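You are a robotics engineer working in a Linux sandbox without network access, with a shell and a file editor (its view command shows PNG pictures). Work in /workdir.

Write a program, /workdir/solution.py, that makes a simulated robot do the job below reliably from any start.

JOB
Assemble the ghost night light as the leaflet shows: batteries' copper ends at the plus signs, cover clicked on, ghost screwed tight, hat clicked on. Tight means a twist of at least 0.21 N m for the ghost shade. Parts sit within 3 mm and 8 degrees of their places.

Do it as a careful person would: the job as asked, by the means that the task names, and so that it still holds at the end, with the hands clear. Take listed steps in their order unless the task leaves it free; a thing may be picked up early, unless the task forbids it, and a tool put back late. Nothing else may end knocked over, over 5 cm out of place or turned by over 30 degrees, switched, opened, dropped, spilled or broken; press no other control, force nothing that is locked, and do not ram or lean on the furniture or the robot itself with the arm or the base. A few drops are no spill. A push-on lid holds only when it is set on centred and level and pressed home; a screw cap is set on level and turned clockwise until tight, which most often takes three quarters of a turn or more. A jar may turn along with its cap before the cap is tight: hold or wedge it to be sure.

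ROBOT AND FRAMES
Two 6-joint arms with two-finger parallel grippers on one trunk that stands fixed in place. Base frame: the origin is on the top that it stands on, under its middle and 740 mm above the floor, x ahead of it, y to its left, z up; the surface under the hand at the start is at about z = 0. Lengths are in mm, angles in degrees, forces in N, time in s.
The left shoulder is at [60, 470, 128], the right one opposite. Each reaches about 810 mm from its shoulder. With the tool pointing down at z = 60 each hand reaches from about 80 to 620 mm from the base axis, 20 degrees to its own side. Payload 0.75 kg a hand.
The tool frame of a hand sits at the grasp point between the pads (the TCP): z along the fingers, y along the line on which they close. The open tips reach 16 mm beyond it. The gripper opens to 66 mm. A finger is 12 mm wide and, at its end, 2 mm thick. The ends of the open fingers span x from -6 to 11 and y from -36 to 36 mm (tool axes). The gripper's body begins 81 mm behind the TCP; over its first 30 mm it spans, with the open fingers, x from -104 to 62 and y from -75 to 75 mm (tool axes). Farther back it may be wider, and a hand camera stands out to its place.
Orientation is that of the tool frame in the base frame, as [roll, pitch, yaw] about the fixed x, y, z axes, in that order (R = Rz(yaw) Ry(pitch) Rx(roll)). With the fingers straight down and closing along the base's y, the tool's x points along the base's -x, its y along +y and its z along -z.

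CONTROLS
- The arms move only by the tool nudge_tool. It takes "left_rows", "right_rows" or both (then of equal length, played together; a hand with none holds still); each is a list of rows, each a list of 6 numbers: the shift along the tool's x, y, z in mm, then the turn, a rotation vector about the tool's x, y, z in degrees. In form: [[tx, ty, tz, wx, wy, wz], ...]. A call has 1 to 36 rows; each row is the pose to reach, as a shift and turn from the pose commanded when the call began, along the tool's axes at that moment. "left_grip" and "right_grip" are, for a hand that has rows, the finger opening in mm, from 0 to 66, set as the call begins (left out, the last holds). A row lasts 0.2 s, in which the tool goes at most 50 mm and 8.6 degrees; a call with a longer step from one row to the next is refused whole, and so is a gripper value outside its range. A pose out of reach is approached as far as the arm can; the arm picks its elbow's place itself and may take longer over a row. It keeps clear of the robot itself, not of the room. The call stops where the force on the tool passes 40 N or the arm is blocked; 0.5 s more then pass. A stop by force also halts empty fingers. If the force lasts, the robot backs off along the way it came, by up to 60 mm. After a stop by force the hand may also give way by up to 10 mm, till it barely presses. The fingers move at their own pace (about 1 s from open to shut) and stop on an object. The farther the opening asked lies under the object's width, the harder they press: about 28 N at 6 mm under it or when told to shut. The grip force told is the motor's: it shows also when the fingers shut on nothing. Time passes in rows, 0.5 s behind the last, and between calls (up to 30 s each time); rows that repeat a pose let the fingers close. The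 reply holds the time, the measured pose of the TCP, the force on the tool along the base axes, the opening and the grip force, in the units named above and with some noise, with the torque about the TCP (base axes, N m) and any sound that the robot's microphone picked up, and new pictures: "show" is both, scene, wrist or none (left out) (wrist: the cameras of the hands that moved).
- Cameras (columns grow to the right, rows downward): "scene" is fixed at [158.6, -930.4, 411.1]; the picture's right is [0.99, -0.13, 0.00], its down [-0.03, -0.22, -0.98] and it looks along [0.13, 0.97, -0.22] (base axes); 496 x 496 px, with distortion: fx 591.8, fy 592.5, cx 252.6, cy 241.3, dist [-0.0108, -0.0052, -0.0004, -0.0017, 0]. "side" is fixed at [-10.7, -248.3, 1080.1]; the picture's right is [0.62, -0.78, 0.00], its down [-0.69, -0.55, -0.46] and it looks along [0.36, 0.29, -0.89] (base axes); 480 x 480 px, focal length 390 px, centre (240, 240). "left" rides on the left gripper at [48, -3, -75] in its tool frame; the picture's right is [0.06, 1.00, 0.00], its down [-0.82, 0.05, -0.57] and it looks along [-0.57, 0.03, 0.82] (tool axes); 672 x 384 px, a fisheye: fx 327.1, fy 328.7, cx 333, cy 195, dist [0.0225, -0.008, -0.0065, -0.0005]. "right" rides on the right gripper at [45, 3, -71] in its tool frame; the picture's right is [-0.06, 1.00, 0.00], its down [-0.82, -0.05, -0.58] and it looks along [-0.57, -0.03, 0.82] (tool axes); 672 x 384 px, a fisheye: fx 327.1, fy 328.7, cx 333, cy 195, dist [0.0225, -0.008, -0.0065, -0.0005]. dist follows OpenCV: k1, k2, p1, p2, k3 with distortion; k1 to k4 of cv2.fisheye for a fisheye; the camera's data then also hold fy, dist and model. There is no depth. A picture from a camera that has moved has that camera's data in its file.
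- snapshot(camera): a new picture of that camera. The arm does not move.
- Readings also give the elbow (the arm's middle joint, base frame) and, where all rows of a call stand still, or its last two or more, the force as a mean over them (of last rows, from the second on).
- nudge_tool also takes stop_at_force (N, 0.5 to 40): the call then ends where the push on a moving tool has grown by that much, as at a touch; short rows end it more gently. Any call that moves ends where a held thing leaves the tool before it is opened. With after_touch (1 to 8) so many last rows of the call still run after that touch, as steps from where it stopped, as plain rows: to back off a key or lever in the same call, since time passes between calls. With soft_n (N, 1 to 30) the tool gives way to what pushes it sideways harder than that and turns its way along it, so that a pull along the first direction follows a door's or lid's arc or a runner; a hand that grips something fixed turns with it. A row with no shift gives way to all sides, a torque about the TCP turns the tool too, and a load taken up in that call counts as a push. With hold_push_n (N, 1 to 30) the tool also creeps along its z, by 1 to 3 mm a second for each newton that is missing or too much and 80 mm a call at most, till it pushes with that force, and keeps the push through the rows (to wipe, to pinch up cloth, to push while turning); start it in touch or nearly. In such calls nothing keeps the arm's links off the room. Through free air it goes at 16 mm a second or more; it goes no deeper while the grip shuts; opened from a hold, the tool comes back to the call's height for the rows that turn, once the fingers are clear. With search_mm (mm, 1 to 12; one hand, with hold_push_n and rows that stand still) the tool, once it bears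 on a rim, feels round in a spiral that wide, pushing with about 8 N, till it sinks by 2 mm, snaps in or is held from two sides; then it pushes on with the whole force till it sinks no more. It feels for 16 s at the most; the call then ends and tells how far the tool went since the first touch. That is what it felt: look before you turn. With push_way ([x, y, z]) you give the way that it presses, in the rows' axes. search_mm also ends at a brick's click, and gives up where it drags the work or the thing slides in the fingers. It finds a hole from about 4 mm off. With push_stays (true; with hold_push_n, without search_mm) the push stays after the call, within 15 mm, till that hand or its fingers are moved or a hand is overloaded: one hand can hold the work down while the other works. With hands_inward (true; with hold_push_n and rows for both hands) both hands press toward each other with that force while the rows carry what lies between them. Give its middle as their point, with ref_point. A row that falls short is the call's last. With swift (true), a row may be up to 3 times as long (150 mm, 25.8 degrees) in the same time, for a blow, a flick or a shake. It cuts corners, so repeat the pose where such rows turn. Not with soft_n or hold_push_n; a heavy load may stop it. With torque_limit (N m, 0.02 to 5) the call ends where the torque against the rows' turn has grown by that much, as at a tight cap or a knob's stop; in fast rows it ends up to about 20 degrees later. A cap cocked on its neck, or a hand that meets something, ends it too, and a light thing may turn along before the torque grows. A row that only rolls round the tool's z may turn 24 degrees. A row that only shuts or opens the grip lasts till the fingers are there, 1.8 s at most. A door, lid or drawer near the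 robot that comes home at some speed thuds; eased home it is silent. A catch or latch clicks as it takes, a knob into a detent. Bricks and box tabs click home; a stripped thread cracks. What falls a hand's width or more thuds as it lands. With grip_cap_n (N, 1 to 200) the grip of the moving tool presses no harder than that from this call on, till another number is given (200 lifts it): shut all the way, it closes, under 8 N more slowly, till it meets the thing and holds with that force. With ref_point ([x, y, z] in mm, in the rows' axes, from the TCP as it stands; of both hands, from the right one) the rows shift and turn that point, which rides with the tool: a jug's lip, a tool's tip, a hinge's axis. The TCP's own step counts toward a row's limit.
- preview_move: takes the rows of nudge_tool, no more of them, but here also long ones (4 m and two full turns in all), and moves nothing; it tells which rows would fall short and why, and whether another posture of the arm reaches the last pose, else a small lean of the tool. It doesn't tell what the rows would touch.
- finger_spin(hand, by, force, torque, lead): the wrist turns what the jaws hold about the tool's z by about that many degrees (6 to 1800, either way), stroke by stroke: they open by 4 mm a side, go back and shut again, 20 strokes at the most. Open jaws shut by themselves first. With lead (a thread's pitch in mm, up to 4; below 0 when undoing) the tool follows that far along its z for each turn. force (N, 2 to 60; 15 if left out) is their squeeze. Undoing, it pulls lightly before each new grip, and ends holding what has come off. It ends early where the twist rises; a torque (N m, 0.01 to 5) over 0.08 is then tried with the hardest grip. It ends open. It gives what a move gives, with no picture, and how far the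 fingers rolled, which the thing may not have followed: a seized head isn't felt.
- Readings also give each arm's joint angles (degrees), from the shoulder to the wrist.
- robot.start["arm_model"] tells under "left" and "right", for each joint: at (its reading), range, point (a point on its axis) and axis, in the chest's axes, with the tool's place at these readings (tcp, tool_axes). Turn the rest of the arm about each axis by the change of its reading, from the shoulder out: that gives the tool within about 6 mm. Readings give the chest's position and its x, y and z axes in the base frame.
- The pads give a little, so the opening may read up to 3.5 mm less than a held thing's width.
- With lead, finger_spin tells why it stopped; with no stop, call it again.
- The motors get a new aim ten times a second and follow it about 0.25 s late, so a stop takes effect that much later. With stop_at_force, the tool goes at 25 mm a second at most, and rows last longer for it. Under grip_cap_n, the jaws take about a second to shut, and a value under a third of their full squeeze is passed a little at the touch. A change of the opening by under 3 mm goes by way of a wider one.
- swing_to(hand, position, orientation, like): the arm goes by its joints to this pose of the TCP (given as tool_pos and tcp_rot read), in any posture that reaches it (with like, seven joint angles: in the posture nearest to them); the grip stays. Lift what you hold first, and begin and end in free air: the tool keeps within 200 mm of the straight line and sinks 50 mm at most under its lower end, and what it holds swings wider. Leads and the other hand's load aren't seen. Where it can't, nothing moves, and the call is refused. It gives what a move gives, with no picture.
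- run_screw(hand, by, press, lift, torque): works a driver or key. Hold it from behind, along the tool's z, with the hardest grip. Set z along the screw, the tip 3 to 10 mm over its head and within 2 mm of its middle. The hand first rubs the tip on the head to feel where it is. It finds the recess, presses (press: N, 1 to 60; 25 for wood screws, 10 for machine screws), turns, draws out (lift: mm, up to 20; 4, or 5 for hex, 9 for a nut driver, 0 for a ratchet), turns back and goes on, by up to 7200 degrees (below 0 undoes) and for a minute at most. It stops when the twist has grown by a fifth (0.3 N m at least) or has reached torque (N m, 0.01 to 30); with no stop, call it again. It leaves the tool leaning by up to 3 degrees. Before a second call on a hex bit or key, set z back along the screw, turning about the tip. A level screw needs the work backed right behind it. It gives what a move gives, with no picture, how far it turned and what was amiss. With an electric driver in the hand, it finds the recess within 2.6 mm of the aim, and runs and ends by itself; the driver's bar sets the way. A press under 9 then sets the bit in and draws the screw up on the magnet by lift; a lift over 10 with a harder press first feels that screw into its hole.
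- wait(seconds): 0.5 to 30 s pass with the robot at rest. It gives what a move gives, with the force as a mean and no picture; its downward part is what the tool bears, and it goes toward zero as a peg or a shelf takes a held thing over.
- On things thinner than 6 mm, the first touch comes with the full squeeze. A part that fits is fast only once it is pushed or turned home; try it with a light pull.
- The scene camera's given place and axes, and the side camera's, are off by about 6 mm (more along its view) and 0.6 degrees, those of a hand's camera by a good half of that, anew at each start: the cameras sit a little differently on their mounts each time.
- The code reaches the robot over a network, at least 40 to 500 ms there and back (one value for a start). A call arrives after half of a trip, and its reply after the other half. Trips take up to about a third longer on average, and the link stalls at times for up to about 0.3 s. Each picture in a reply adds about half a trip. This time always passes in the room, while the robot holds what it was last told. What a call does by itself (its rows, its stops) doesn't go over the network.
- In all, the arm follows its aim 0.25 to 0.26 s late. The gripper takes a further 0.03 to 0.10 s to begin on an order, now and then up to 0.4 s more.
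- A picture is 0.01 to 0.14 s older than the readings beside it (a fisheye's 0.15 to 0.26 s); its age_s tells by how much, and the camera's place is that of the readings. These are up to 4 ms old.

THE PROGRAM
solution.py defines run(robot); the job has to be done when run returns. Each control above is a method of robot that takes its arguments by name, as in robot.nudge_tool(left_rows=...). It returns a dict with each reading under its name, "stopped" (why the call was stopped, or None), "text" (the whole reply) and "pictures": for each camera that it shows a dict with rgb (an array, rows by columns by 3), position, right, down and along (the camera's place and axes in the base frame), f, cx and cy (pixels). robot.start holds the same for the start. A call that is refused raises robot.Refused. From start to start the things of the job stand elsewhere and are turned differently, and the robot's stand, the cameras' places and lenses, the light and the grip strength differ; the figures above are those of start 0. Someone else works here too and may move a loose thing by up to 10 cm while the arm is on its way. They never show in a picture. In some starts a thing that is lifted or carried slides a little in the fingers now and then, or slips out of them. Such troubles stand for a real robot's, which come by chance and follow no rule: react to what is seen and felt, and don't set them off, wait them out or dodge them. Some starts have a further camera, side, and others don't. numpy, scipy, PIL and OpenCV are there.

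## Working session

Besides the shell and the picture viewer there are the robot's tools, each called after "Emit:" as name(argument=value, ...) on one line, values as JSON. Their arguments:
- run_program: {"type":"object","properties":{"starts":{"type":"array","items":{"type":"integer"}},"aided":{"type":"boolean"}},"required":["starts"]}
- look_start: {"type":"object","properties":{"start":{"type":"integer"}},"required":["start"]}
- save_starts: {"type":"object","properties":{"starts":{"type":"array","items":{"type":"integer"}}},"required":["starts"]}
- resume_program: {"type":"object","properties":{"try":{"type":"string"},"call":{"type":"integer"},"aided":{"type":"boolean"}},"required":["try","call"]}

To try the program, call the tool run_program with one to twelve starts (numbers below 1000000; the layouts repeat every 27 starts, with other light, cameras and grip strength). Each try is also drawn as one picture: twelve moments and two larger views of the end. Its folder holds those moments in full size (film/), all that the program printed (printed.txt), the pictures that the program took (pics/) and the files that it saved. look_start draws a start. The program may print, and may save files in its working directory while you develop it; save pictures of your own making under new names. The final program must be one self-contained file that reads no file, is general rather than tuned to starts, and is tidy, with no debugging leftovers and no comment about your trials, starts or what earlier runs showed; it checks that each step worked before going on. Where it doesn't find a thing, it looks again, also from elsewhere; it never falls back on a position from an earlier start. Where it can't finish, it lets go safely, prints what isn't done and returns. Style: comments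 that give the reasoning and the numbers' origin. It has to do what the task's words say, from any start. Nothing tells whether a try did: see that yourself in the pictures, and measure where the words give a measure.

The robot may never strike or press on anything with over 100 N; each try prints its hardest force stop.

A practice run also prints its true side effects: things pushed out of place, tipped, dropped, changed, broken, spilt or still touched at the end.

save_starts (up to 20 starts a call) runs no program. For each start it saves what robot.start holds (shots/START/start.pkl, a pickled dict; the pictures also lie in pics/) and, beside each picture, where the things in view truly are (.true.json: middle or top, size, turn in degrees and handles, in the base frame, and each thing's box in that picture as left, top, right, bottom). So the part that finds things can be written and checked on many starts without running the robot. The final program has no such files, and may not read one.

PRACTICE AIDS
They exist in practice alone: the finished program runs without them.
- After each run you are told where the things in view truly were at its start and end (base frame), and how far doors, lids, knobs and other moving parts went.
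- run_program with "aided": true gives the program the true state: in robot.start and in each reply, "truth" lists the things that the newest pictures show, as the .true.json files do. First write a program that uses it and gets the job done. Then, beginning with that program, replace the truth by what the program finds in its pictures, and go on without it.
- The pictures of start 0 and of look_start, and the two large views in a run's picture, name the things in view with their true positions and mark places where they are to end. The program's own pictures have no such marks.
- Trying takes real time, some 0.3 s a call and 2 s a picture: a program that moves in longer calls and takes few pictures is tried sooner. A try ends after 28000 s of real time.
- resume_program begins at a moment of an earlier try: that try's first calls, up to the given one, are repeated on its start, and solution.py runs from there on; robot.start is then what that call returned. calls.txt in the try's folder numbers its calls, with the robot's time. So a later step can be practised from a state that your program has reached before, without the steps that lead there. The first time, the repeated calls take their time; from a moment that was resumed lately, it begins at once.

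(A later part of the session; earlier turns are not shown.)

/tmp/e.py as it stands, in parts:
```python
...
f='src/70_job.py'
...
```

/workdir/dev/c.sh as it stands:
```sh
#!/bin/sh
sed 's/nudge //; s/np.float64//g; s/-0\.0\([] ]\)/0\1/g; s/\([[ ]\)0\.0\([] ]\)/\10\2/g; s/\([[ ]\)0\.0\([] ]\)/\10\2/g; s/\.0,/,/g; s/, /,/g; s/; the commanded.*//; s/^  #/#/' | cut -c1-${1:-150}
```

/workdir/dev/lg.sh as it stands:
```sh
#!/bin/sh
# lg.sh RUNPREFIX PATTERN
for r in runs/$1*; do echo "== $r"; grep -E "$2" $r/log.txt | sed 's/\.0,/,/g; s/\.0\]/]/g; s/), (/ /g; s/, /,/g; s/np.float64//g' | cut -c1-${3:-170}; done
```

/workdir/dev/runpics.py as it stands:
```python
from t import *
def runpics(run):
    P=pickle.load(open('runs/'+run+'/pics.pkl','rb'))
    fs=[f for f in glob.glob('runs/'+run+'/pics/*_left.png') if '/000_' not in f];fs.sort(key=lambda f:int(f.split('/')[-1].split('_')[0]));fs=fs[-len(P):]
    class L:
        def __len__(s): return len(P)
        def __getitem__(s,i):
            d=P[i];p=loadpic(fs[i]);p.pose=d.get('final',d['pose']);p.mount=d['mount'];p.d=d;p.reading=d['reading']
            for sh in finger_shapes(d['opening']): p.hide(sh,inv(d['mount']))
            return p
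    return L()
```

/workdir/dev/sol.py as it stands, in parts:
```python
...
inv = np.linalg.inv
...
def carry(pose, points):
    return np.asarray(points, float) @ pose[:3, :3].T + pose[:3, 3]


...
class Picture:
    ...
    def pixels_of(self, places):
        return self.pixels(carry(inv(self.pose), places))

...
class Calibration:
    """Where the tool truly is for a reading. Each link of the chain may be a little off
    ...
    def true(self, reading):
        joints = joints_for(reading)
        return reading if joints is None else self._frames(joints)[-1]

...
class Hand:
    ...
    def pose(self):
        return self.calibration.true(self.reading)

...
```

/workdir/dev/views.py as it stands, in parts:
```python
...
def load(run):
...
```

Emit:
run_program(starts=[21,23,25,1,14], aided=true)

```text
start 21: the program ran to its end; ended at 1021 s after 609 calls; force stops 0; side effects: none; picture: runs/047_start21/film.png
truly, at the start (base frame, mm): green battery middle [150.0, 134.0, 7.0], turned -167.0 degrees; green battery middle [280.0, 390.0, 7.0], turned -44.0 degrees; bulb cover middle [378.0, 345.0, 11.0], turned -96.0 degrees; ghost shade middle [400.0, 46.0, 48.0], turned 15.0 degrees; witch hat middle [299.0, -7.0, 23.0], turned -94.0 degrees; potion stand middle [316.0, -297.0, 10.0], turned -90.0 degrees; eyeball stopper middle [211.0, -359.0, 25.0], turned -90.0 degrees; leaflet middle [595.0, -297.0, 133.0], turned -90.0 degrees; pumpkin stopper middle [211.0, -315.0, 26.0], turned -90.0 degrees; night light base middle [311.0, 183.0, 15.0], turned -90.0 degrees; oval potion bottle middle [211.0, -212.0, 35.0], turned -110.0 degrees; round potion bottle middle [366.0, -132.0, 35.0], turned -70.0 degrees; six-sided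 potion bottle middle [211.0, -137.0, 35.0], turned -75.0 degrees; leaflet middle [625.0, 153.0, 133.0], turned -91.0 degrees; square potion bottle middle [291.0, -92.0, 35.0], turned -115.0 degrees
truly, at the end (base frame, mm): green battery middle [295.0, 184.0, 17.0], turned -89.0 degrees; green battery middle [326.0, 183.0, 16.0], turned -91.0 degrees; bulb cover middle [310.0, 183.0, 36.0], turned -90.0 degrees; ghost shade middle [310.0, 183.0, 82.0], turned -43.0 degrees; witch hat middle [310.0, 183.0, 146.0], turned -32.0 degrees; potion stand middle [316.0, -297.0, 10.0], turned -90.0 degrees; eyeball stopper middle [211.0, -359.0, 25.0], turned -90.0 degrees; leaflet middle [595.0, -297.0, 133.0], turned -90.0 degrees; pumpkin stopper middle [211.0, -315.0, 26.0], turned -90.0 degrees; night light base middle [310.0, 183.0, 15.0], turned -90.0 degrees; leaflet middle [625.0, 153.0, 133.0], turned -91.0 degrees; oval potion bottle middle [211.0, -212.0, 35.0], turned -110.0 degrees; round potion bottle middle [366.0, -132.0, 35.0], turned -70.0 degrees; six-sided potion bottle middle [211.0, -137.0, 35.0], turned -75.0 degrees; square potion bottle middle [291.0, -92.0, 35.0], turned -115.0 degrees

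start 23: the program ran to its end; ended at 312 s after 162 calls; force stops 3, the hardest at 40 N; side effects: none; picture: runs/047_start23/film.png
truly, at the start (base frame, mm): green battery middle [277.0, 193.0, 7.0], turned -119.0 degrees; green battery middle [268.0, 345.0, 13.0], turned -174.0 degrees; bulb cover middle [487.0, 381.0, 11.0], turned 61.0 degrees; ghost shade middle [479.0, 153.0, 48.0], turned 38.0 degrees; witch hat middle [252.0, 65.0, 23.0], turned 31.0 degrees; square potion bottle middle [341.0, -92.0, 35.0], turned -115.0 degrees; six-sided potion bottle middle [261.0, -137.0, 35.0], turned -75.0 degrees; round potion bottle middle [416.0, -132.0, 35.0], turned -70.0 degrees; night light base middle [361.0, 183.0, 15.0], turned -90.0 degrees; oval potion bottle middle [261.0, -212.0, 35.0], turned -110.0 degrees; potion stand middle [366.0, -297.0, 10.0], turned -90.0 degrees; pumpkin stopper middle [261.0, -315.0, 26.0], turned -90.0 degrees; eyeball stopper middle [261.0, -360.0, 25.0], turned -90.0 degrees
truly, at the end (base frame, mm): green battery middle [5.0, 350.0, 7.0], turned -120.0 degrees; green battery middle [405.0, 509.0, 7.0], turned -39.0 degrees; bulb cover middle [487.0, 381.0, 11.0], turned 61.0 degrees; ghost shade middle [479.0, 153.0, 48.0], turned 38.0 degrees; witch hat middle [252.0, 65.0, 23.0], turned 31.0 degrees; eyeball stopper middle [261.0, -360.0, 25.0], turned -90.0 degrees; pumpkin stopper middle [261.0, -315.0, 26.0], turned -90.0 degrees; night light base middle [344.0, 236.0, 27.0], turned -2.0 degrees; potion stand middle [366.0, -297.0, 10.0], turned -90.0 degrees; oval potion bottle middle [261.0, -212.0, 35.0], turned -110.0 degrees; leaflet middle [683.0, 244.0, 133.0], turned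 -90.0 degrees; six-sided potion bottle middle [261.0, -137.0, 35.0], turned -75.0 degrees; round potion bottle middle [416.0, -132.0, 35.0], turned -70.0 degrees; leaflet middle [645.0, -297.0, 133.0], turned -90.0 degrees; square potion bottle middle [341.0, -92.0, 35.0], turned -115.0 degrees
Can't finish: stopped in row 26 (left hand): the force on the tool passed its limit at 40 N (the readings are from after the stop); the commanded pose is now the measured one. Not done: first battery in, second battery in, cover clicked on, ghost set on, ghost screwed tight, hat clicked on, cover still latched.

start 25: the program ran to its end; ended at 633 s after 463 calls; force stops 0; side effects: none; picture: runs/047_start25/film.png
truly, at the start (base frame, mm): green battery middle [160.0, 255.0, 7.0], turned 88.0 degrees; green battery middle [95.0, 237.0, 7.0], turned 27.0 degrees; bulb cover middle [315.0, 361.0, 11.0], turned 162.0 degrees; ghost shade middle [169.0, 148.0, 48.0], turned -19.0 degrees; witch hat middle [258.0, 10.0, 23.0], turned 3.0 degrees; square potion bottle middle [291.0, -92.0, 35.0], turned -115.0 degrees; round potion bottle middle [366.0, -132.0, 35.0], turned -70.0 degrees; six-sided potion bottle middle [211.0, -137.0, 35.0], turned -75.0 degrees; night light base middle [311.0, 183.0, 15.0], turned -90.0 degrees; oval potion bottle middle [211.0, -212.0, 35.0], turned -110.0 degrees; leaflet middle [625.0, 254.0, 133.0], turned -88.0 degrees; potion stand middle [316.0, -297.0, 10.0], turned -90.0 degrees; pumpkin stopper middle [211.0, -315.0, 26.0], turned -90.0 degrees; eyeball stopper middle [211.0, -360.0, 25.0], turned -90.0 degrees
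truly, at the end (base frame, mm): green battery middle [160.0, 255.0, 7.0], turned 88.0 degrees; green battery middle [289.0, 189.0, 22.0], turned 115.0 degrees; bulb cover middle [315.0, 361.0, 11.0], turned 162.0 degrees; ghost shade middle [169.0, 148.0, 48.0], turned -19.0 degrees; witch hat middle [258.0, 10.0, 23.0], turned 3.0 degrees; eyeball stopper middle [211.0, -360.0, 25.0], turned -90.0 degrees; pumpkin stopper middle [211.0, -315.0, 26.0], turned -90.0 degrees; potion stand middle [316.0, -297.0, 10.0], turned -90.0 degrees; leaflet middle [625.0, 254.0, 133.0], turned -88.0 degrees; night light base middle [310.0, 183.0, 15.0], turned -90.0 degrees; oval potion bottle middle [211.0, -212.0, 35.0], turned -110.0 degrees; leaflet middle [595.0, -297.0, 133.0], turned -90.0 degrees; round potion bottle middle [366.0, -132.0, 35.0], turned -70.0 degrees; six-sided potion bottle middle [211.0, -137.0, 35.0], turned -75.0 degrees; square potion bottle middle [291.0, -92.0, 35.0], turned -115.0 degrees
Can't finish: the fingers missed the battery. Not done: first battery in, second battery in, cover clicked on, ghost set on, ghost screwed tight, hat clicked on, cover still latched.

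start 1: the program ran to its end; ended at 462 s after 302 calls; force stops 0; side effects: none; picture: runs/047_start1/film.png
truly, at the start (base frame, mm): green battery middle [167.0, 162.0, 7.0], turned -120.0 degrees; green battery middle [251.0, 382.0, 7.0], turned 48.0 degrees; bulb cover middle [442.0, 400.0, 11.0], turned 24.0 degrees; ghost shade middle [474.0, -18.0, 48.0], turned -148.0 degrees; witch hat middle [351.0, 54.0, 23.0], turned -93.0 degrees; eyeball stopper middle [261.0, -359.0, 25.0], turned -90.0 degrees; potion stand middle [366.0, -297.0, 10.0], turned -90.0 degrees; pumpkin stopper middle [261.0, -315.0, 26.0], turned -90.0 degrees; leaflet middle [645.0, -297.0, 133.0], turned -90.0 degrees; oval potion bottle middle [261.0, -212.0, 35.0], turned -110.0 degrees; night light base middle [361.0, 183.0, 15.0], turned -90.0 degrees; round potion bottle middle [416.0, -132.0, 35.0], turned -70.0 degrees; six-sided potion bottle middle [261.0, -137.0, 35.0], turned -75.0 degrees; square potion bottle middle [341.0, -92.0, 35.0], turned -115.0 degrees; leaflet middle [651.0, 204.0, 133.0], turned -92.0 degrees
truly, at the end (base frame, mm): green battery middle [167.0, 162.0, 7.0], turned -120.0 degrees; green battery middle [331.0, 177.0, 21.0], turned -90.0 degrees; bulb cover middle [442.0, 400.0, 11.0], turned 24.0 degrees; ghost shade middle [474.0, -18.0, 48.0], turned -148.0 degrees; witch hat middle [351.0, 54.0, 23.0], turned -93.0 degrees; eyeball stopper middle [261.0, -359.0, 25.0], turned -90.0 degrees; potion stand middle [366.0, -297.0, 10.0], turned -90.0 degrees; pumpkin stopper middle [261.0, -315.0, 26.0], turned -90.0 degrees; night light base middle [362.0, 182.0, 15.0], turned -90.0 degrees; leaflet middle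 [645.0, -297.0, 133.0], turned -90.0 degrees; leaflet middle [651.0, 204.0, 133.0], turned -92.0 degrees; oval potion bottle middle [261.0, -212.0, 35.0], turned -110.0 degrees; round potion bottle middle [416.0, -132.0, 35.0], turned -70.0 degrees; six-sided potion bottle middle [261.0, -137.0, 35.0], turned -75.0 degrees; square potion bottle middle [341.0, -92.0, 35.0], turned -115.0 degrees
Can't finish: the fingers missed the battery. Not done: first battery in, second battery in, cover clicked on, ghost set on, ghost screwed tight, hat clicked on, cover still latched.

start 14: the program ran to its end; ended at 1116 s after 625 calls; force stops 0; side effects: none; picture: runs/047_start14/film.png
truly, at the start (base frame, mm): green battery middle [102.0, 130.0, 7.0], turned -68.0 degrees; green battery middle [245.0, 84.0, 7.0], turned -170.0 degrees; bulb cover middle [364.0, 302.0, 11.0], turned 3.0 degrees; ghost shade middle [488.0, 237.0, 48.0], turned 94.0 degrees; witch hat middle [387.0, 77.0, 23.0], turned 159.0 degrees; eyeball stopper middle [261.0, -359.0, 25.0], turned -90.0 degrees; potion stand middle [366.0, -297.0, 10.0], turned -90.0 degrees; pumpkin stopper middle [261.0, -315.0, 26.0], turned -90.0 degrees; leaflet middle [645.0, -297.0, 133.0], turned -90.0 degrees; oval potion bottle middle [261.0, -212.0, 35.0], turned -110.0 degrees; night light base middle [361.0, 183.0, 15.0], turned -90.0 degrees; round potion bottle middle [416.0, -132.0, 35.0], turned -70.0 degrees; six-sided potion bottle middle [261.0, -137.0, 35.0], turned -75.0 degrees; square potion bottle middle [341.0, -92.0, 35.0], turned -115.0 degrees
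truly, at the end (base frame, mm): green battery middle [346.0, 184.0, 18.0], turned -89.0 degrees; green battery middle [376.0, 184.0, 17.0], turned -90.0 degrees; bulb cover middle [360.0, 184.0, 36.0], turned 90.0 degrees; ghost shade middle [360.0, 184.0, 82.0], turned 118.0 degrees; witch hat middle [360.0, 184.0, 146.0], turned 25.0 degrees; eyeball stopper middle [261.0, -359.0, 25.0], turned -90.0 degrees; potion stand middle [366.0, -297.0, 10.0], turned -90.0 degrees; pumpkin stopper middle [261.0, -315.0, 26.0], turned -90.0 degrees; night light base middle [360.0, 184.0, 15.0], turned -90.0 degrees; leaflet middle [645.0, -297.0, 133.0], turned -90.0 degrees; leaflet middle [667.0, 210.0, 133.0], turned -92.0 degrees; oval potion bottle middle [261.0, -212.0, 35.0], turned -110.0 degrees; round potion bottle middle [416.0, -132.0, 35.0], turned -70.0 degrees; six-sided potion bottle middle [261.0, -137.0, 35.0], turned -75.0 degrees; square potion bottle middle [341.0, -92.0, 35.0], turned -115.0 degrees
```

```bash
cd /workdir; dev/lg.sh 047 'TROUBLE|LOCATE|UNSEEN|pop|twist True' 140 | grep -v dropped
```

```text
== runs/047_start1
LOCATE #43 battery [338.2 178.3 8.6] t1 a-72 [([167,162,7],-120,0 [338,177,25],-71,139)]
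TROUBLE in fetch the fingers missed the battery
LOCATE #93 battery [337.1 177.7 8.1] t1 a-74 [([167,162,7],-120,0 [337,177,25],-73,151)]
TROUBLE in fetch the fingers missed the battery
LOCATE #141 battery [335.3 178.4 8.6] t1 a-78 [([167,162,7],-120,0 [335,178,25],-80,165)]
TROUBLE in fetch the battery isn't where it was
LOCATE #147 battery [338.3 175.9 9.2] t3 a-78 [([167,162,7],-120,0 [335,178,25],-80,165)]
TROUBLE in fetch the fingers missed the battery
LOCATE #191 battery [338.5 176.7 6.8] t4 a-89 [([167,162,7],-120,0 [331,178,22],-90,174)]
TROUBLE in fetch the battery isn't where it was
LOCATE #197 battery [338.7 177.0 4.9] t13 a-90 [([167,162,7],-120,0 [331,178,22],-90,174)]
TROUBLE in fetch the battery isn't where it was
LOCATE #203 battery [338.4 176.9 6.6] t3 a-91 [([167,162,7],-120,0 [331,178,22],-90,174)]
TROUBLE in fetch the battery isn't where it was
LOCATE #211 battery [337.6 177.4 34.4] t13 a91 [([167,162,7],-120,0 [331,178,22],-90,174)]
TROUBLE in fetch the fingers missed the battery
LOCATE #257 battery [338.7 175.6 7] t2 a-88 [([167,162,7],-120,0 [331,177,22],-90,144)]
TROUBLE in fetch the fingers missed the battery
== runs/047_start14
LOCATE #44 battery [369.1 136.2 7.9] t0 a-89 [([368,150,37],-90,11 [245,84,7],-170,0)]
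TROUBLE in fetch the battery isn't where it was
LOCATE #50 battery [362.8 141.3 32.5] t3 a-90 [([368,150,37],-90,11 [245,84,7],-170,0)]
LOCATE #75 battery [377.0 186.1 14.2] t35 a-69 [([380,195,24],-63,44 [245,84,7],-170,0)]
TROUBLE in insert_battery the battery can't be brought to its place as it is held
LOCATE #108 battery [103.6 117.5 5.7] t1 a-42 [([112,123,7],-37,11 [245,84,7],-170,0)]
TROUBLE in fetch the battery isn't where it was
LOCATE #160 battery [301.4 103.7 6.6] t0 a12 [([347,184,17],-89,8 [308,112,7],-170,76)]
TROUBLE in fetch the fingers missed the battery
LOCATE #210 battery [300.4 102.4 6.6] t0 a-168 [([347,184,17],-89,8 [308,110,7],-170,79)]
TROUBLE in insert_battery the battery didn't snap in
LOCATE #320 cover [373.9 268.5 26.3] t20 a79 [([378,274,22],-12,19)]
LOCATE #341 cover [274.4 183.2 22.9] t21 a-179 [([281,189,22],180,22)]
TROUBLE in close_cover the cover didn't snap on
LOCATE #427 ghost [512.7 180.8 20.5] t100 a-3 [([510,191,27],-85,95)]
TROUBLE in set_ghost the ghost can't be brought to its place as it is held
LOCATE #452 ghost [343.3 311.2 28.2] t92 a-64 [([348,319,26],-148,95)]
TROUBLE in set_ghost the ghost can't be brought to its place as it is held
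LOCATE #475 ghost [360.9 296.2 48] t0 a-101 [([365,304,48],124,0)]
twist True ((32.615438860970926),1.25,0.265) False 706.33 [([361,183,36],90,0 [361,183,82],118,0)]
LOCATE #581 hat [192.3 -71.1 19.9] t0 a-131 [([202,-60,23],-5,0)]
== runs/047_start21
LOCATE #45 battery [304.6 188.6 22.5] t22 a-17 [([298,189,19],-20,129 [280,390,7],-44,0)]
LOCATE #72 battery [352.8 165.1 9.2] t34 a100 [([341,169,26],-88,67 [280,390,7],-44,0)]
TROUBLE in insert_battery stopped in row 9 (left hand): the held thing left the tool; the commanded pose is now the measured one
LOCATE #98 battery [355.2 153.3 28.5] t68 a154 [([345,158,40],-19,70 [280,390,7],-44,0)]
TROUBLE in insert_battery the battery can't be brought to its place as it is held
LOCATE #128 battery [160.9 109.2 5.7] t1 a105 [([155,112,7],-76,20 [280,390,7],-44,0)]
LOCATE #244 cover [312.7 162.0 43.3] t5 a94 [([307,162,40],-177,5)]
LOCATE #263 cover [404.0 194.8 22.9] t20 a1 [([395,195,22],173,20)]
TROUBLE in close_cover the cover didn't snap on
TROUBLE in close_cover the cover didn't snap on
TROUBLE in close_cover the cover didn't snap on
LOCATE #426 ghost [351.1 333.0 27.5] t98 a76 [([345,332,27],-12,95)]
TROUBLE in set_ghost the ghost can't be brought to its place as it is held
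LOCATE #452 ghost [387.4 345.9 49.4] t0 a-152 [([381,346,48],-24,0)]
twist True ((32.98038242098278),1.25,0.265) False 710.86 [([311,183,36],-91,0 [311,183,82],-43,0)]
TROUBLE in fetch the hat isn't where it was
LOCATE #542 hat [361.4 26.0 22.5] t0 a-63 [([355,27,23],-90,0)]
LOCATE #566 hat [326.9 82.5 22.4] t0 a-115 [([320,84,23],-3,0)]
== runs/047_start23
LOCATE #43 battery [344.3 171.2 7] t10 a33 [([277,193,7],-119,0 [346,180,20],-144,161)]
LOCATE #69 battery [300.9 160.7 32.9] t17 a92 [([5,350,7],-120,50 [303,167,31],-87,159)]
TROUBLE in insert_battery stopped in row 8 (left hand): the held thing left the tool; the commanded pose is now the measured one
LOCATE #89 battery [294.4 164.7 42.2] t11 a90 [([5,350,7],-120,50 [294,167,30],-88,163)]
TROUBLE in insert_battery the battery didn't snap in
LOCATE #146 battery [406.3 503.1 6.7] t0 a-42 [([5,350,7],-120,50 [405,509,7],-39,30)]
TROUBLE in fetch stopped in row 10 (left hand): the force on the tool passed its limit at 40 N (the readings are from after the stop); the c
LOCATE #153 battery [405.8 503.7 6.7] t1 a-44 [([5,350,7],-120,50 [405,509,7],-39,30)]
TROUBLE in fetch stopped in row 27 (left hand): the force on the tool passed its limit at 40 N (the readings are from after the stop); the c
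LOCATE #160 battery [406.0 504.6 3.9] t2 a-42 [([5,350,7],-120,50 [405,509,7],-39,30)]
TROUBLE in fetch stopped in row 26 (left hand): the force on the tool passed its limit at 40 N (the readings are from after the stop); the c
== runs/047_start25
LOCATE #49 battery [296.5 185.0 19.3] t2 a-1 [([160,255,7],88,0 [301,189,16],0,146)]
LOCATE #91 battery [286.8 183.9 16.8] t13 a-60 [([160,255,7],88,0 [291,190,22],122,77)]
TROUBLE in fetch the fingers missed the battery
LOCATE #137 battery [285.0 181.2 8.4] t0 a-58 [([160,255,7],88,0 [290,190,22],121,70)]
TROUBLE in fetch the fingers missed the battery
LOCATE #184 battery [286.0 183.1 18.9] t10 a-61 [([160,255,7],88,0 [289,189,22],118,71)]
TROUBLE in fetch the fingers missed the battery
LOCATE #228 battery [286.1 183.0 20.1] t10 a-61 [([160,255,7],88,0 [289,189,22],117,68)]
TROUBLE in fetch the fingers missed the battery
LOCATE #279 battery [287.1 183.8 18.8] t12 a-61 [([160,255,7],88,0 [291,190,22],118,49)]
TROUBLE in fetch the fingers missed the battery
LOCATE #322 battery [283.5 181.4 9] t0 a-60 [([160,255,7],88,0 [289,190,22],117,42)]
TROUBLE in fetch the fingers missed the battery
LOCATE #373 battery [285.8 182.6 20.8] t9 a-62 [([160,255,7],88,0 [289,189,22],116,43)]
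TROUBLE in fetch the fingers missed the battery
LOCATE #418 battery [284.8 182.6 18] t12 a-62 [([160,255,7],88,0 [288,189,22],115,50)]
TROUBLE in fetch the fingers missed the battery
```

```bash
cd /workdir && for f in runs/0{2,3,4}*/log.txt; do grep -B2 -E "^  #.*held thing left" $f | grep -vE "^(spot|base|--)" | awk -v f=${f:5:11} '/^FETCHED/{k=$2} /held thing/{print f,k,$0}' | sed -E 's/nudge \[[^]]*\]//; s/F \[.*stopped in//; s/\(left.*//'; done; ls runs | wc -l; grep -l "CHECKED hat" runs/*/log.txt | wc -l
```

```text
020_start2/ cover   #110 t153   @ [359.8 192.7 105.9]  row 12 
020_start26 battery   #38 t68   @ [335.0 99.3 49.0]  row 2 
020_start6/ battery   #40 t60   @ [276.2 207.5 89.6]  row 8 
026_start1/ battery   #183 t246   @ [372.9 180.2 81.6]  row 8 
026_start2/ cover   #120 t168   @ [353.5 230.2 73.1]  row 19 
026_start8/ ghost   #151 t213   @ [272.3 176.7 121.7]  row 14 
026_start8/ ghost   #169 t246   @ [297.1 179.1 137.5]  row 10 
027_start20 cover   #128 t183   @ [439.0 321.3 42.1]  row 12 
028_start9/ ghost   #254 t332   @ [303.5 224.6 130.8]  row 14 
045_start39 hat   #297 t512   @ [406.1 69.7 78.8]  row 6 
045_start45 ghost   #265 t419   @ [362.3 181.9 147.8]  row 33 
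047_start21 battery   #90 t163   @ [309.9 156.6 89.1]  row 9 
047_start23 battery   #85 t164   @ [292.4 218.9 64.1]  row 8 
119
50
```

```bash
cd /workdir && awk '/^LOCATE #43/{p=1} /missed/{exit} p' runs/047_start1/log.txt | sed -E 's/nudge \[[^]]*\]//; s/M \[[^]]*\]//' | dev/c.sh 120 | head -34; cat dev/ov.py | head -30
```

```text
LOCATE #43 battery [338.2 178.3 8.6] t1 a-72 [([167,162,7.0],-120,0),([338,177,25.0],-71,139)]
GRASP battery [-69.3 0 23.0] cost 939.76
#44 t88  {'left_grip': 66.0} @ [367.7 170.2 130.8] F [14,-12,3]  g 66.10  
spot 19 BATTERY [0.6 -3.1 1.8 -0.7 -0.3 0.6] z 10.43 m 0.55 s 1.00 
#46 t90   @ [315.8 152.3 129.4] F [10,-15,2]  g 66.10  
spot 20 BATTERY [6.7 2.5 2.3 -0.5 -0.2 -1.6] z 12.73 m 0.60 s 1.00 
TRI 26.82 -3.17
#48 t92  {'left_grip': 23.0} @ [336.8 178.0 85.7] F [11,-12,-1]  g 22.50  
spot 21 BATTERY [0.6 -1.2 -5.3 0 0 -0.4] z 21.54 m 0.65 s 1.00 
#50 t93   @ [337.9 179.7 68.8] F [5,-6,3]  g 22.50  
spot 22 BATTERY [0.4 -1.4 0.7 0 0 0.4] z 27.51 m 0.55 s 1.00 
#52 t95   @ [339.4 178.2 51.8] F [-1,1,4]  g 22.50  
#53 t96   @ [338.0 177.9 51.5] F [-2,3,2]  g 22.50  
spot 23 BATTERY [0.7 -0.8 -5.0 0 0 -0.8] z 21.84 m 0.78 s 1.00 
#55 t98   @ [337.8 177.6 46.9] F [-3,2,17]  g 22.70  
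#56 t99   @ [336.1 179.2 47.0] F [-8,8,0]  g 22.30  
#57 t100   @ [336.8 178.7 47.2] F [-6,8,4]  g 22.50  
#58 t101   @ [337.2 178.4 47.2] F [-6,8,4]  g 22.50  
#59 t102   @ [338.3 177.5 46.7] F [-4,4,7]  g 22.70  
spot 24 BATTERY [1.7 -2.4 -3.2 0 0 0.6] z 21.14 m 0.69 s 1.00 
#61 t104  {'grip_cap_n': 200,'left_grip': 0.0} @ [339.0 175.3 50.3] F [-4,4,8]  g 0.00  
#62 t107  {'grip_cap_n': 200,'left_grip': 23.0} @ [339.5 176.0 50.1] F [-3,2,0]  g 23.00  
#63 t108   @ [339.0 174.9 49.3] F [-2,0,5]  g 23.00  
#64 t109   @ [339.4 175.3 49.0] F [-4,2,3]  g 23.00  
#65 t110   @ [338.8 178.2 48.9] F [-8,8,0]  g 23.00  
#66 t111   @ [339.1 176.6 49.2] F [-5,6,1]  g 23.00  
#67 t112   @ [339.3 176.4 49.3] F [-6,7,-1]  g 23.00  
#68 t113   @ [339.7 176.5 49.8] F [-8,8,-3]  g 23.00  
#69 t114   @ [339.3 175.7 50.2] F [-4,5,-3]  g 23.00  
#70 t115   @ [339.3 175.7 50.5] F [-5,4,-4]  g 23.00  
spot 25 BATTERY [-1.6 -0.7 -1.9 -0.1 0.1 -2.9] z 22.06 m 0.73 s 1.00 
#72 t117  {'grip_cap_n': 200,'left_grip': 0.0} @ [339.7 175.7 50.9] F [-3,4,-4]  g 0.00  
#73 t119  {'grip_cap_n': 200,'left_grip': 23.0} @ [340.0 175.9 51.4] F [-5,5,-4]  g 23.00  
#74 t120   @ [340.1 175.4 51.6] F [-1,1,-3]  g 23.00  
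from runpics import *
# ov.py run:idx[:shapeprefix] ... cols scale
ims=[]
for a in sys.argv[1:-2]:
    run,i,*n=a.split(':');p=runpics(run)[int(i)];F=[f for f in p.d['fits'] if n and f[0].startswith(n[0])][-1:]
    ims.append(overlay(p,[(getattr(sol,f[0],BASE.shape),f[2]) for f in F],k=2))
mont(ims,'pics/m.png',int(sys.argv[-2]),float(sys.argv[-1])/2)
```

```bash
cd /workdir && ./py dev/ov.py 047_start1:23 047_start1:60 047_start25:34 047_start23:23 2 1.0
```

```text
(no output)
```

View /workdir/pics/m.png

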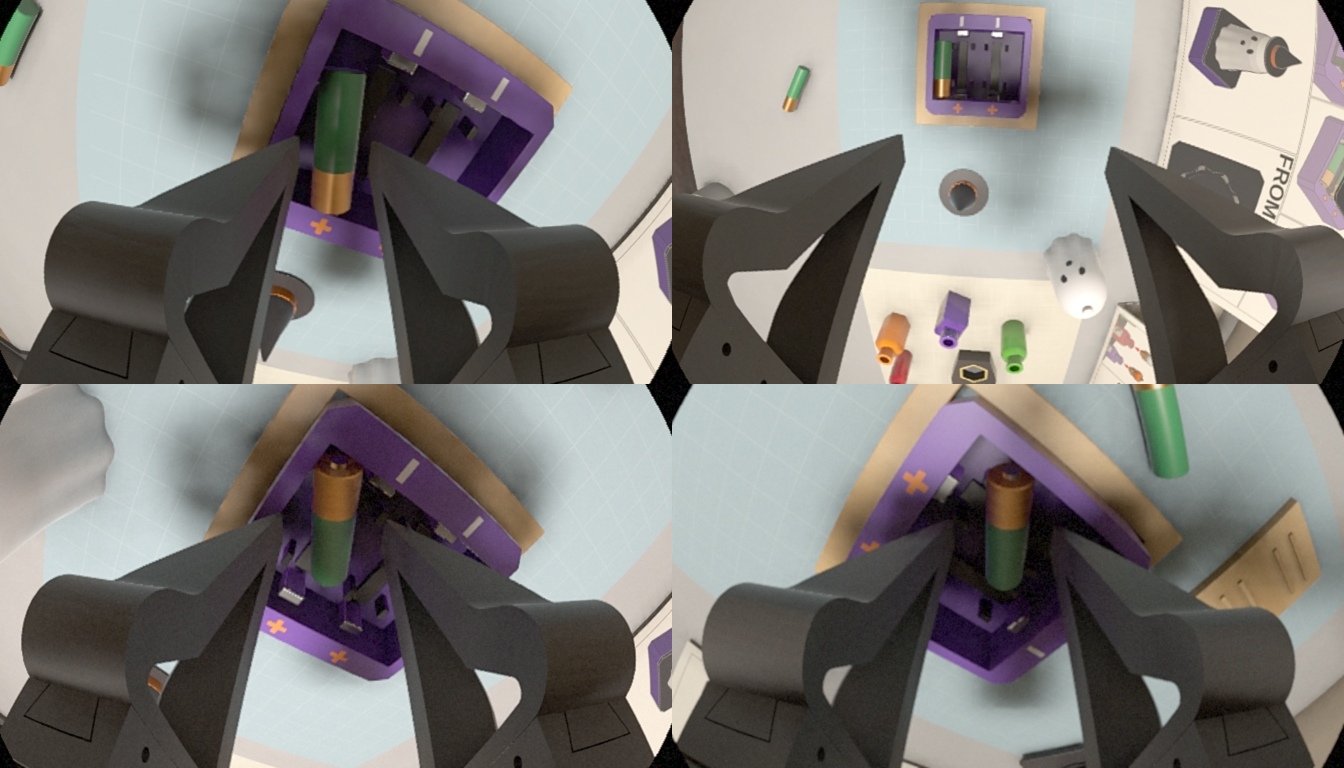

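```bash
cd /workdir && awk '/^LOCATE #43/{p=1} /^LOCATE #89/{exit} p' runs/047_start23/log.txt | sed -E 's/nudge \[[^]]*\]//; s/M \[[^]]*\]//' | grep -vE "^spot" | dev/c.sh 130 | sed -n 8,40p; grep -A8 "^LOCATE #146" runs/047_start23/log.txt | sed -E 's/M \[[^]]*\]//' | dev/c.sh 130
```

```text
#51 t108   @ [346.9 180.4 54.1] F [5,-5,4]  g 31.90  
#53 t110   @ [348.3 178.4 44.1] F [3,-3,6]  g 31.90  
#55 t112   @ [347.1 178.1 32.8] F [0,1,7]  g 31.90  
#56 t113   @ [347.0 178.1 32.7] F [4,-4,8]  g 32.10  
#57 t114   @ [347.1 178.3 32.8] F [2,-6,7]  g 32.10  
#58 t115   @ [347.0 179.7 33.0] F [-2,-1,3]  g 32.30  
#60 t118  {'grip_cap_n': 200,'left_grip': 0.0} @ [348.2 180.9 32.3] F [-1,-2,2]  g 13.10  
FETCHED battery [1.2 0 -13.5 -27.1 -0.5 -177.9] [([277,193,7.0],-119,0),([345,182,20.0],-145,161)]
#61 t122   @ [308.2 158.2 76.3] F [-8,14,-2]  g 12.90  
#62 t124  {'grip_cap_n': 200,'left_grip': 66.0} @ [308.5 157.7 76.5] F [-6,10,0]  g 65.90  
#63 t126   @ [307.4 159.1 88.1] F [-1,3,-9]  g 65.90  
#64 t128  {'grip_cap_n': 200,'left_grip': 0.0} @ [307.6 157.8 89.4] F [3,-3,-5]  g 0.00  
MOVED #65 night light base [309,181,27.0] -33.00 0
DROP #65 battery [-39.7 -21.5 0]
TROUBLE in insert_battery dropped
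#66 t133  {'left_grip': 66.0} @ [307.2 233.1 238.1] F [13,-11,4]  g 65.50  
#68 t140  {'left_grip': 66.0} @ [324.5 234.4 222.9] F [7,-7,3]  g 65.50  
LOCATE #69 battery [300.9 160.7 32.9] t17 a92 [([5,350,7.0],-120,50),([303,167,31.0],-87,159)]
GRASP battery [-86.8 0 23.0] cost 23.83
#70 t146  {'left_grip': 66.0} @ [335.5 149.1 165.4] F [3,-3,6]  g 65.50  
#72 t148   @ [281.4 143.0 155.4] F [9,-16,3]  g 65.50  
TRI 32.26 17.78
#74 t150  {'left_grip': 23.0} @ [306.1 149.8 108.0] F [1,-3,6]  g 22.80  
#76 t153   @ [305.7 150.6 68.8] F [2,-3,7]  g 22.80  
#78 t154   @ [305.8 150.2 55.0] F [1,-4,6]  g 22.80  
#80 t156   @ [305.2 150.7 48.7] F [1,-2,6]  g 22.80  
#81 t157   @ [305.2 150.8 48.2] F [2,-3,6]  g 22.80  
#82 t158   @ [304.6 150.7 47.7] F [2,-3,7]  g 22.60  
#84 t161  {'grip_cap_n': 200,'left_grip': 0.0} @ [304.2 150.6 47.4] F [-2,2,5]  g 13.10  
FETCHED battery [-12.6 0 -16.2 0.3 -17.8 0.1] [([5,350,7.0],-120,50),([302,166,31.0],-87,161)]
REST battery [268.0 340.8 30.3] tool tilt 0 part tilt 18 [31.8 -6.8 139.3 0 47.5 -8.2]
#85 t164   @ [292.4 218.9 64.1] F [-9,10,-2]  g 0.00 stopped in row 8 (left hand): the held thing left the tool
TROUBLE in insert_battery stopped in row 8 (left hand): the held thing left the tool
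LOCATE #146 battery [406.3 503.1 6.7] t0 a-42 [([5,350,7.0],-120,50),([405,509,7.0],-39,30)]
GRASP battery [140.4 0 32.0] cost 1.10
#147 t268 [-208.0 -40.4 54.0 -0.9 4.9 -69.0] {'left_grip': 66.0} @ [392.9 472.3 195.3] F [13,2,6]  g 65.90 stopped in row 10 (left
TROUBLE in fetch stopped in row 10 (left hand): the force on the tool passed its limit at 40 N (the readings are from after the st
#148 t271 [29.2 137.9 6.5 1.2 -5.6 56.1] {'left_grip': 66.0} @ [300.3 369.6 216.7] F [13,-3,3]  g 65.90  
#150 t274 [3.4 -77.3 9.3 -6.9 -4.7 54.6] {'left_grip': 66.0} @ [365.4 338.8 210.0] F [-11,6,-8]  g 65.90  
#152 t280 [-33.8 20.2 -44.0 -24.6 11.5 102.2] {'left_grip': 66.0} @ [395.3 366.2 253.6] F [-10,8,-8]  g 65.90  
LOCATE #153 battery [405.8 503.7 6.7] t1 a-44 [([5,350,7.0],-120,50),([405,509,7.0],-39,30)]
GRASP battery [137.9 0 32.0] cost 0.69
```

```bash
cd /workdir && sed -n 1,60p src/20_shapes.py; cat dev/runpics.py
```

```text
# -------------------------------------------------------------------- shapes
# A thing is a stack of convex layers. Each layer has a colour, and each colour
# a mix of log R, G, B that is higher inside the layer than round it. Differences
# of logarithms don't depend on the lamp's strength or the camera's colour cast.

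CONTRASTS = {
    "dark": (-0.33, -0.33, -0.33),
    "hollow": (-0.33, -0.33, -0.33),
    "purple": (0.35, -0.8, 0.45),
    "wood": (0.7, 0.0, -0.7),
    "orange": (0.7, 0.0, -0.7),
    "green": (-0.55, 0.8, -0.35),
    "mark": (0.0, 1.0, -0.3),
    "white": (0.6, 0.25, 0.15),
}
COLOURS = list(CONTRASTS)
# Shaded white is darker than the table and lit white is brighter: either sign counts.
EITHER_WAY = COLOURS.index("white")


def ring(radius, z, count=48):
    angle = np.arange(count) * 2 * np.pi / count
    return np.c_[radius * np.cos(angle), radius * np.sin(angle), np.full(count, z)]


def lathe(*profile):
    return np.vstack([ring(radius, z) for radius, z in profile])


def slab(half_x, half_y, *heights, chamfer=0.0, at=(0, 0)):
    corners = {(half_x - chamfer, half_y), (half_x, half_y - chamfer)}
    return np.array([(at[0] + sx * x, at[1] + sy * y, z) for x, y in sorted(corners)
                     for sx in (-1, 1) for sy in (-1, 1) for z in heights], float)


class Layer:
    """A convex piece. Its outline is sampled `count` times, or at its own points if
    count is None; `keep` picks the samples that really show as edges."""

    def __init__(self, points, colour, count, keep=None):
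        self.points, self.colour, self.count, self.keep = points, colour, count, keep


class Shape:
    """Layers in the order in which they hide one another, the top one last."""

    def __init__(self, *layers, side_by_side=False):
        self.layers, self.side_by_side = layers, side_by_side
        self.points = np.vstack([layer.points for layer in layers])
        self.middle = (self.points.min(0) + self.points.max(0)) / 2

    def rims(self, eye):
        """Each layer with its silhouette's corners, anticlockwise as seen from eye,
        and the projection that was used for them."""
        along = unit(self.middle - eye)
        right = unit(np.cross(along, X if abs(along[0]) < 0.8 else Y))
        axes = np.c_[right, np.cross(right, along), along]

        def flat(points):
            seen = (points - eye) @ axes
from t import *
def runpics(run):
    P=pickle.load(open('runs/'+run+'/pics.pkl','rb'))
    fs=[f for f in glob.glob('runs/'+run+'/pics/*_left.png') if '/000_' not in f];fs.sort(key=lambda f:int(f.split('/')[-1].split('_')[0]));fs=fs[-len(P):]
    class L:
        def __len__(s): return len(P)
        def __getitem__(s,i):
            d=P[i];p=loadpic(fs[i]);p.pose=d.get('final',d['pose']);p.mount=d['mount'];p.d=d;p.reading=d['reading']
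            for sh in finger_shapes(d['opening']): p.hide(sh,inv(d['mount']))
            return p
    return L()
```

```bash
cd /workdir && cat > /tmp/m.py <<'EOF'
from runpics import *
from PIL import Image
run='047_start1';P=runpics(run);A=pickle.load(open('runs/%s/states.pkl'%run,'rb'));S=A[30];c=Calibration();vars(c).update(S['cal'])
fs=sorted([f for f in glob.glob('runs/'+run+'/pics/*_left.png') if '/000_' not in f],key=lambda f:int(f.split('/')[-1].split('_')[0]))
ims=[]
for i in (6,7,8):
    p=P[i];pose=c.true(p.reading)@p.mount;p.pose=pose
    g=np.mgrid[-45:45:.2,-45:45:.2].reshape(2,-1).T[:,::-1]*(1,-1)
    u=p.pixels_of(carry(c.base,np.c_[g,np.full(len(g),18.)])).reshape(450,450,2).astype('f4')
    im=cv2.remap(np.array(Image.open(fs[i]).convert('RGB')),u[...,0],u[...,1],cv2.INTER_CUBIC);im=(255*(np.clip(im/130,0,1))**.7).astype('u1')
    for k in range(25,450,50):
        for j in range(25,450,50): im[k-1:k+1,j-1:j+1]=(0,255,0)
    ims.append(im);print(carry(inv(c.base),pose[:3,3]))
Image.fromarray(np.hstack(ims)).save('pics/m.png')
EOF
./py /tmp/m.py
```

```text
[ 39.63  24.34 232.71]
[ -2.98  21.97 243.37]
[-22.65  -3.4  257.84]
```

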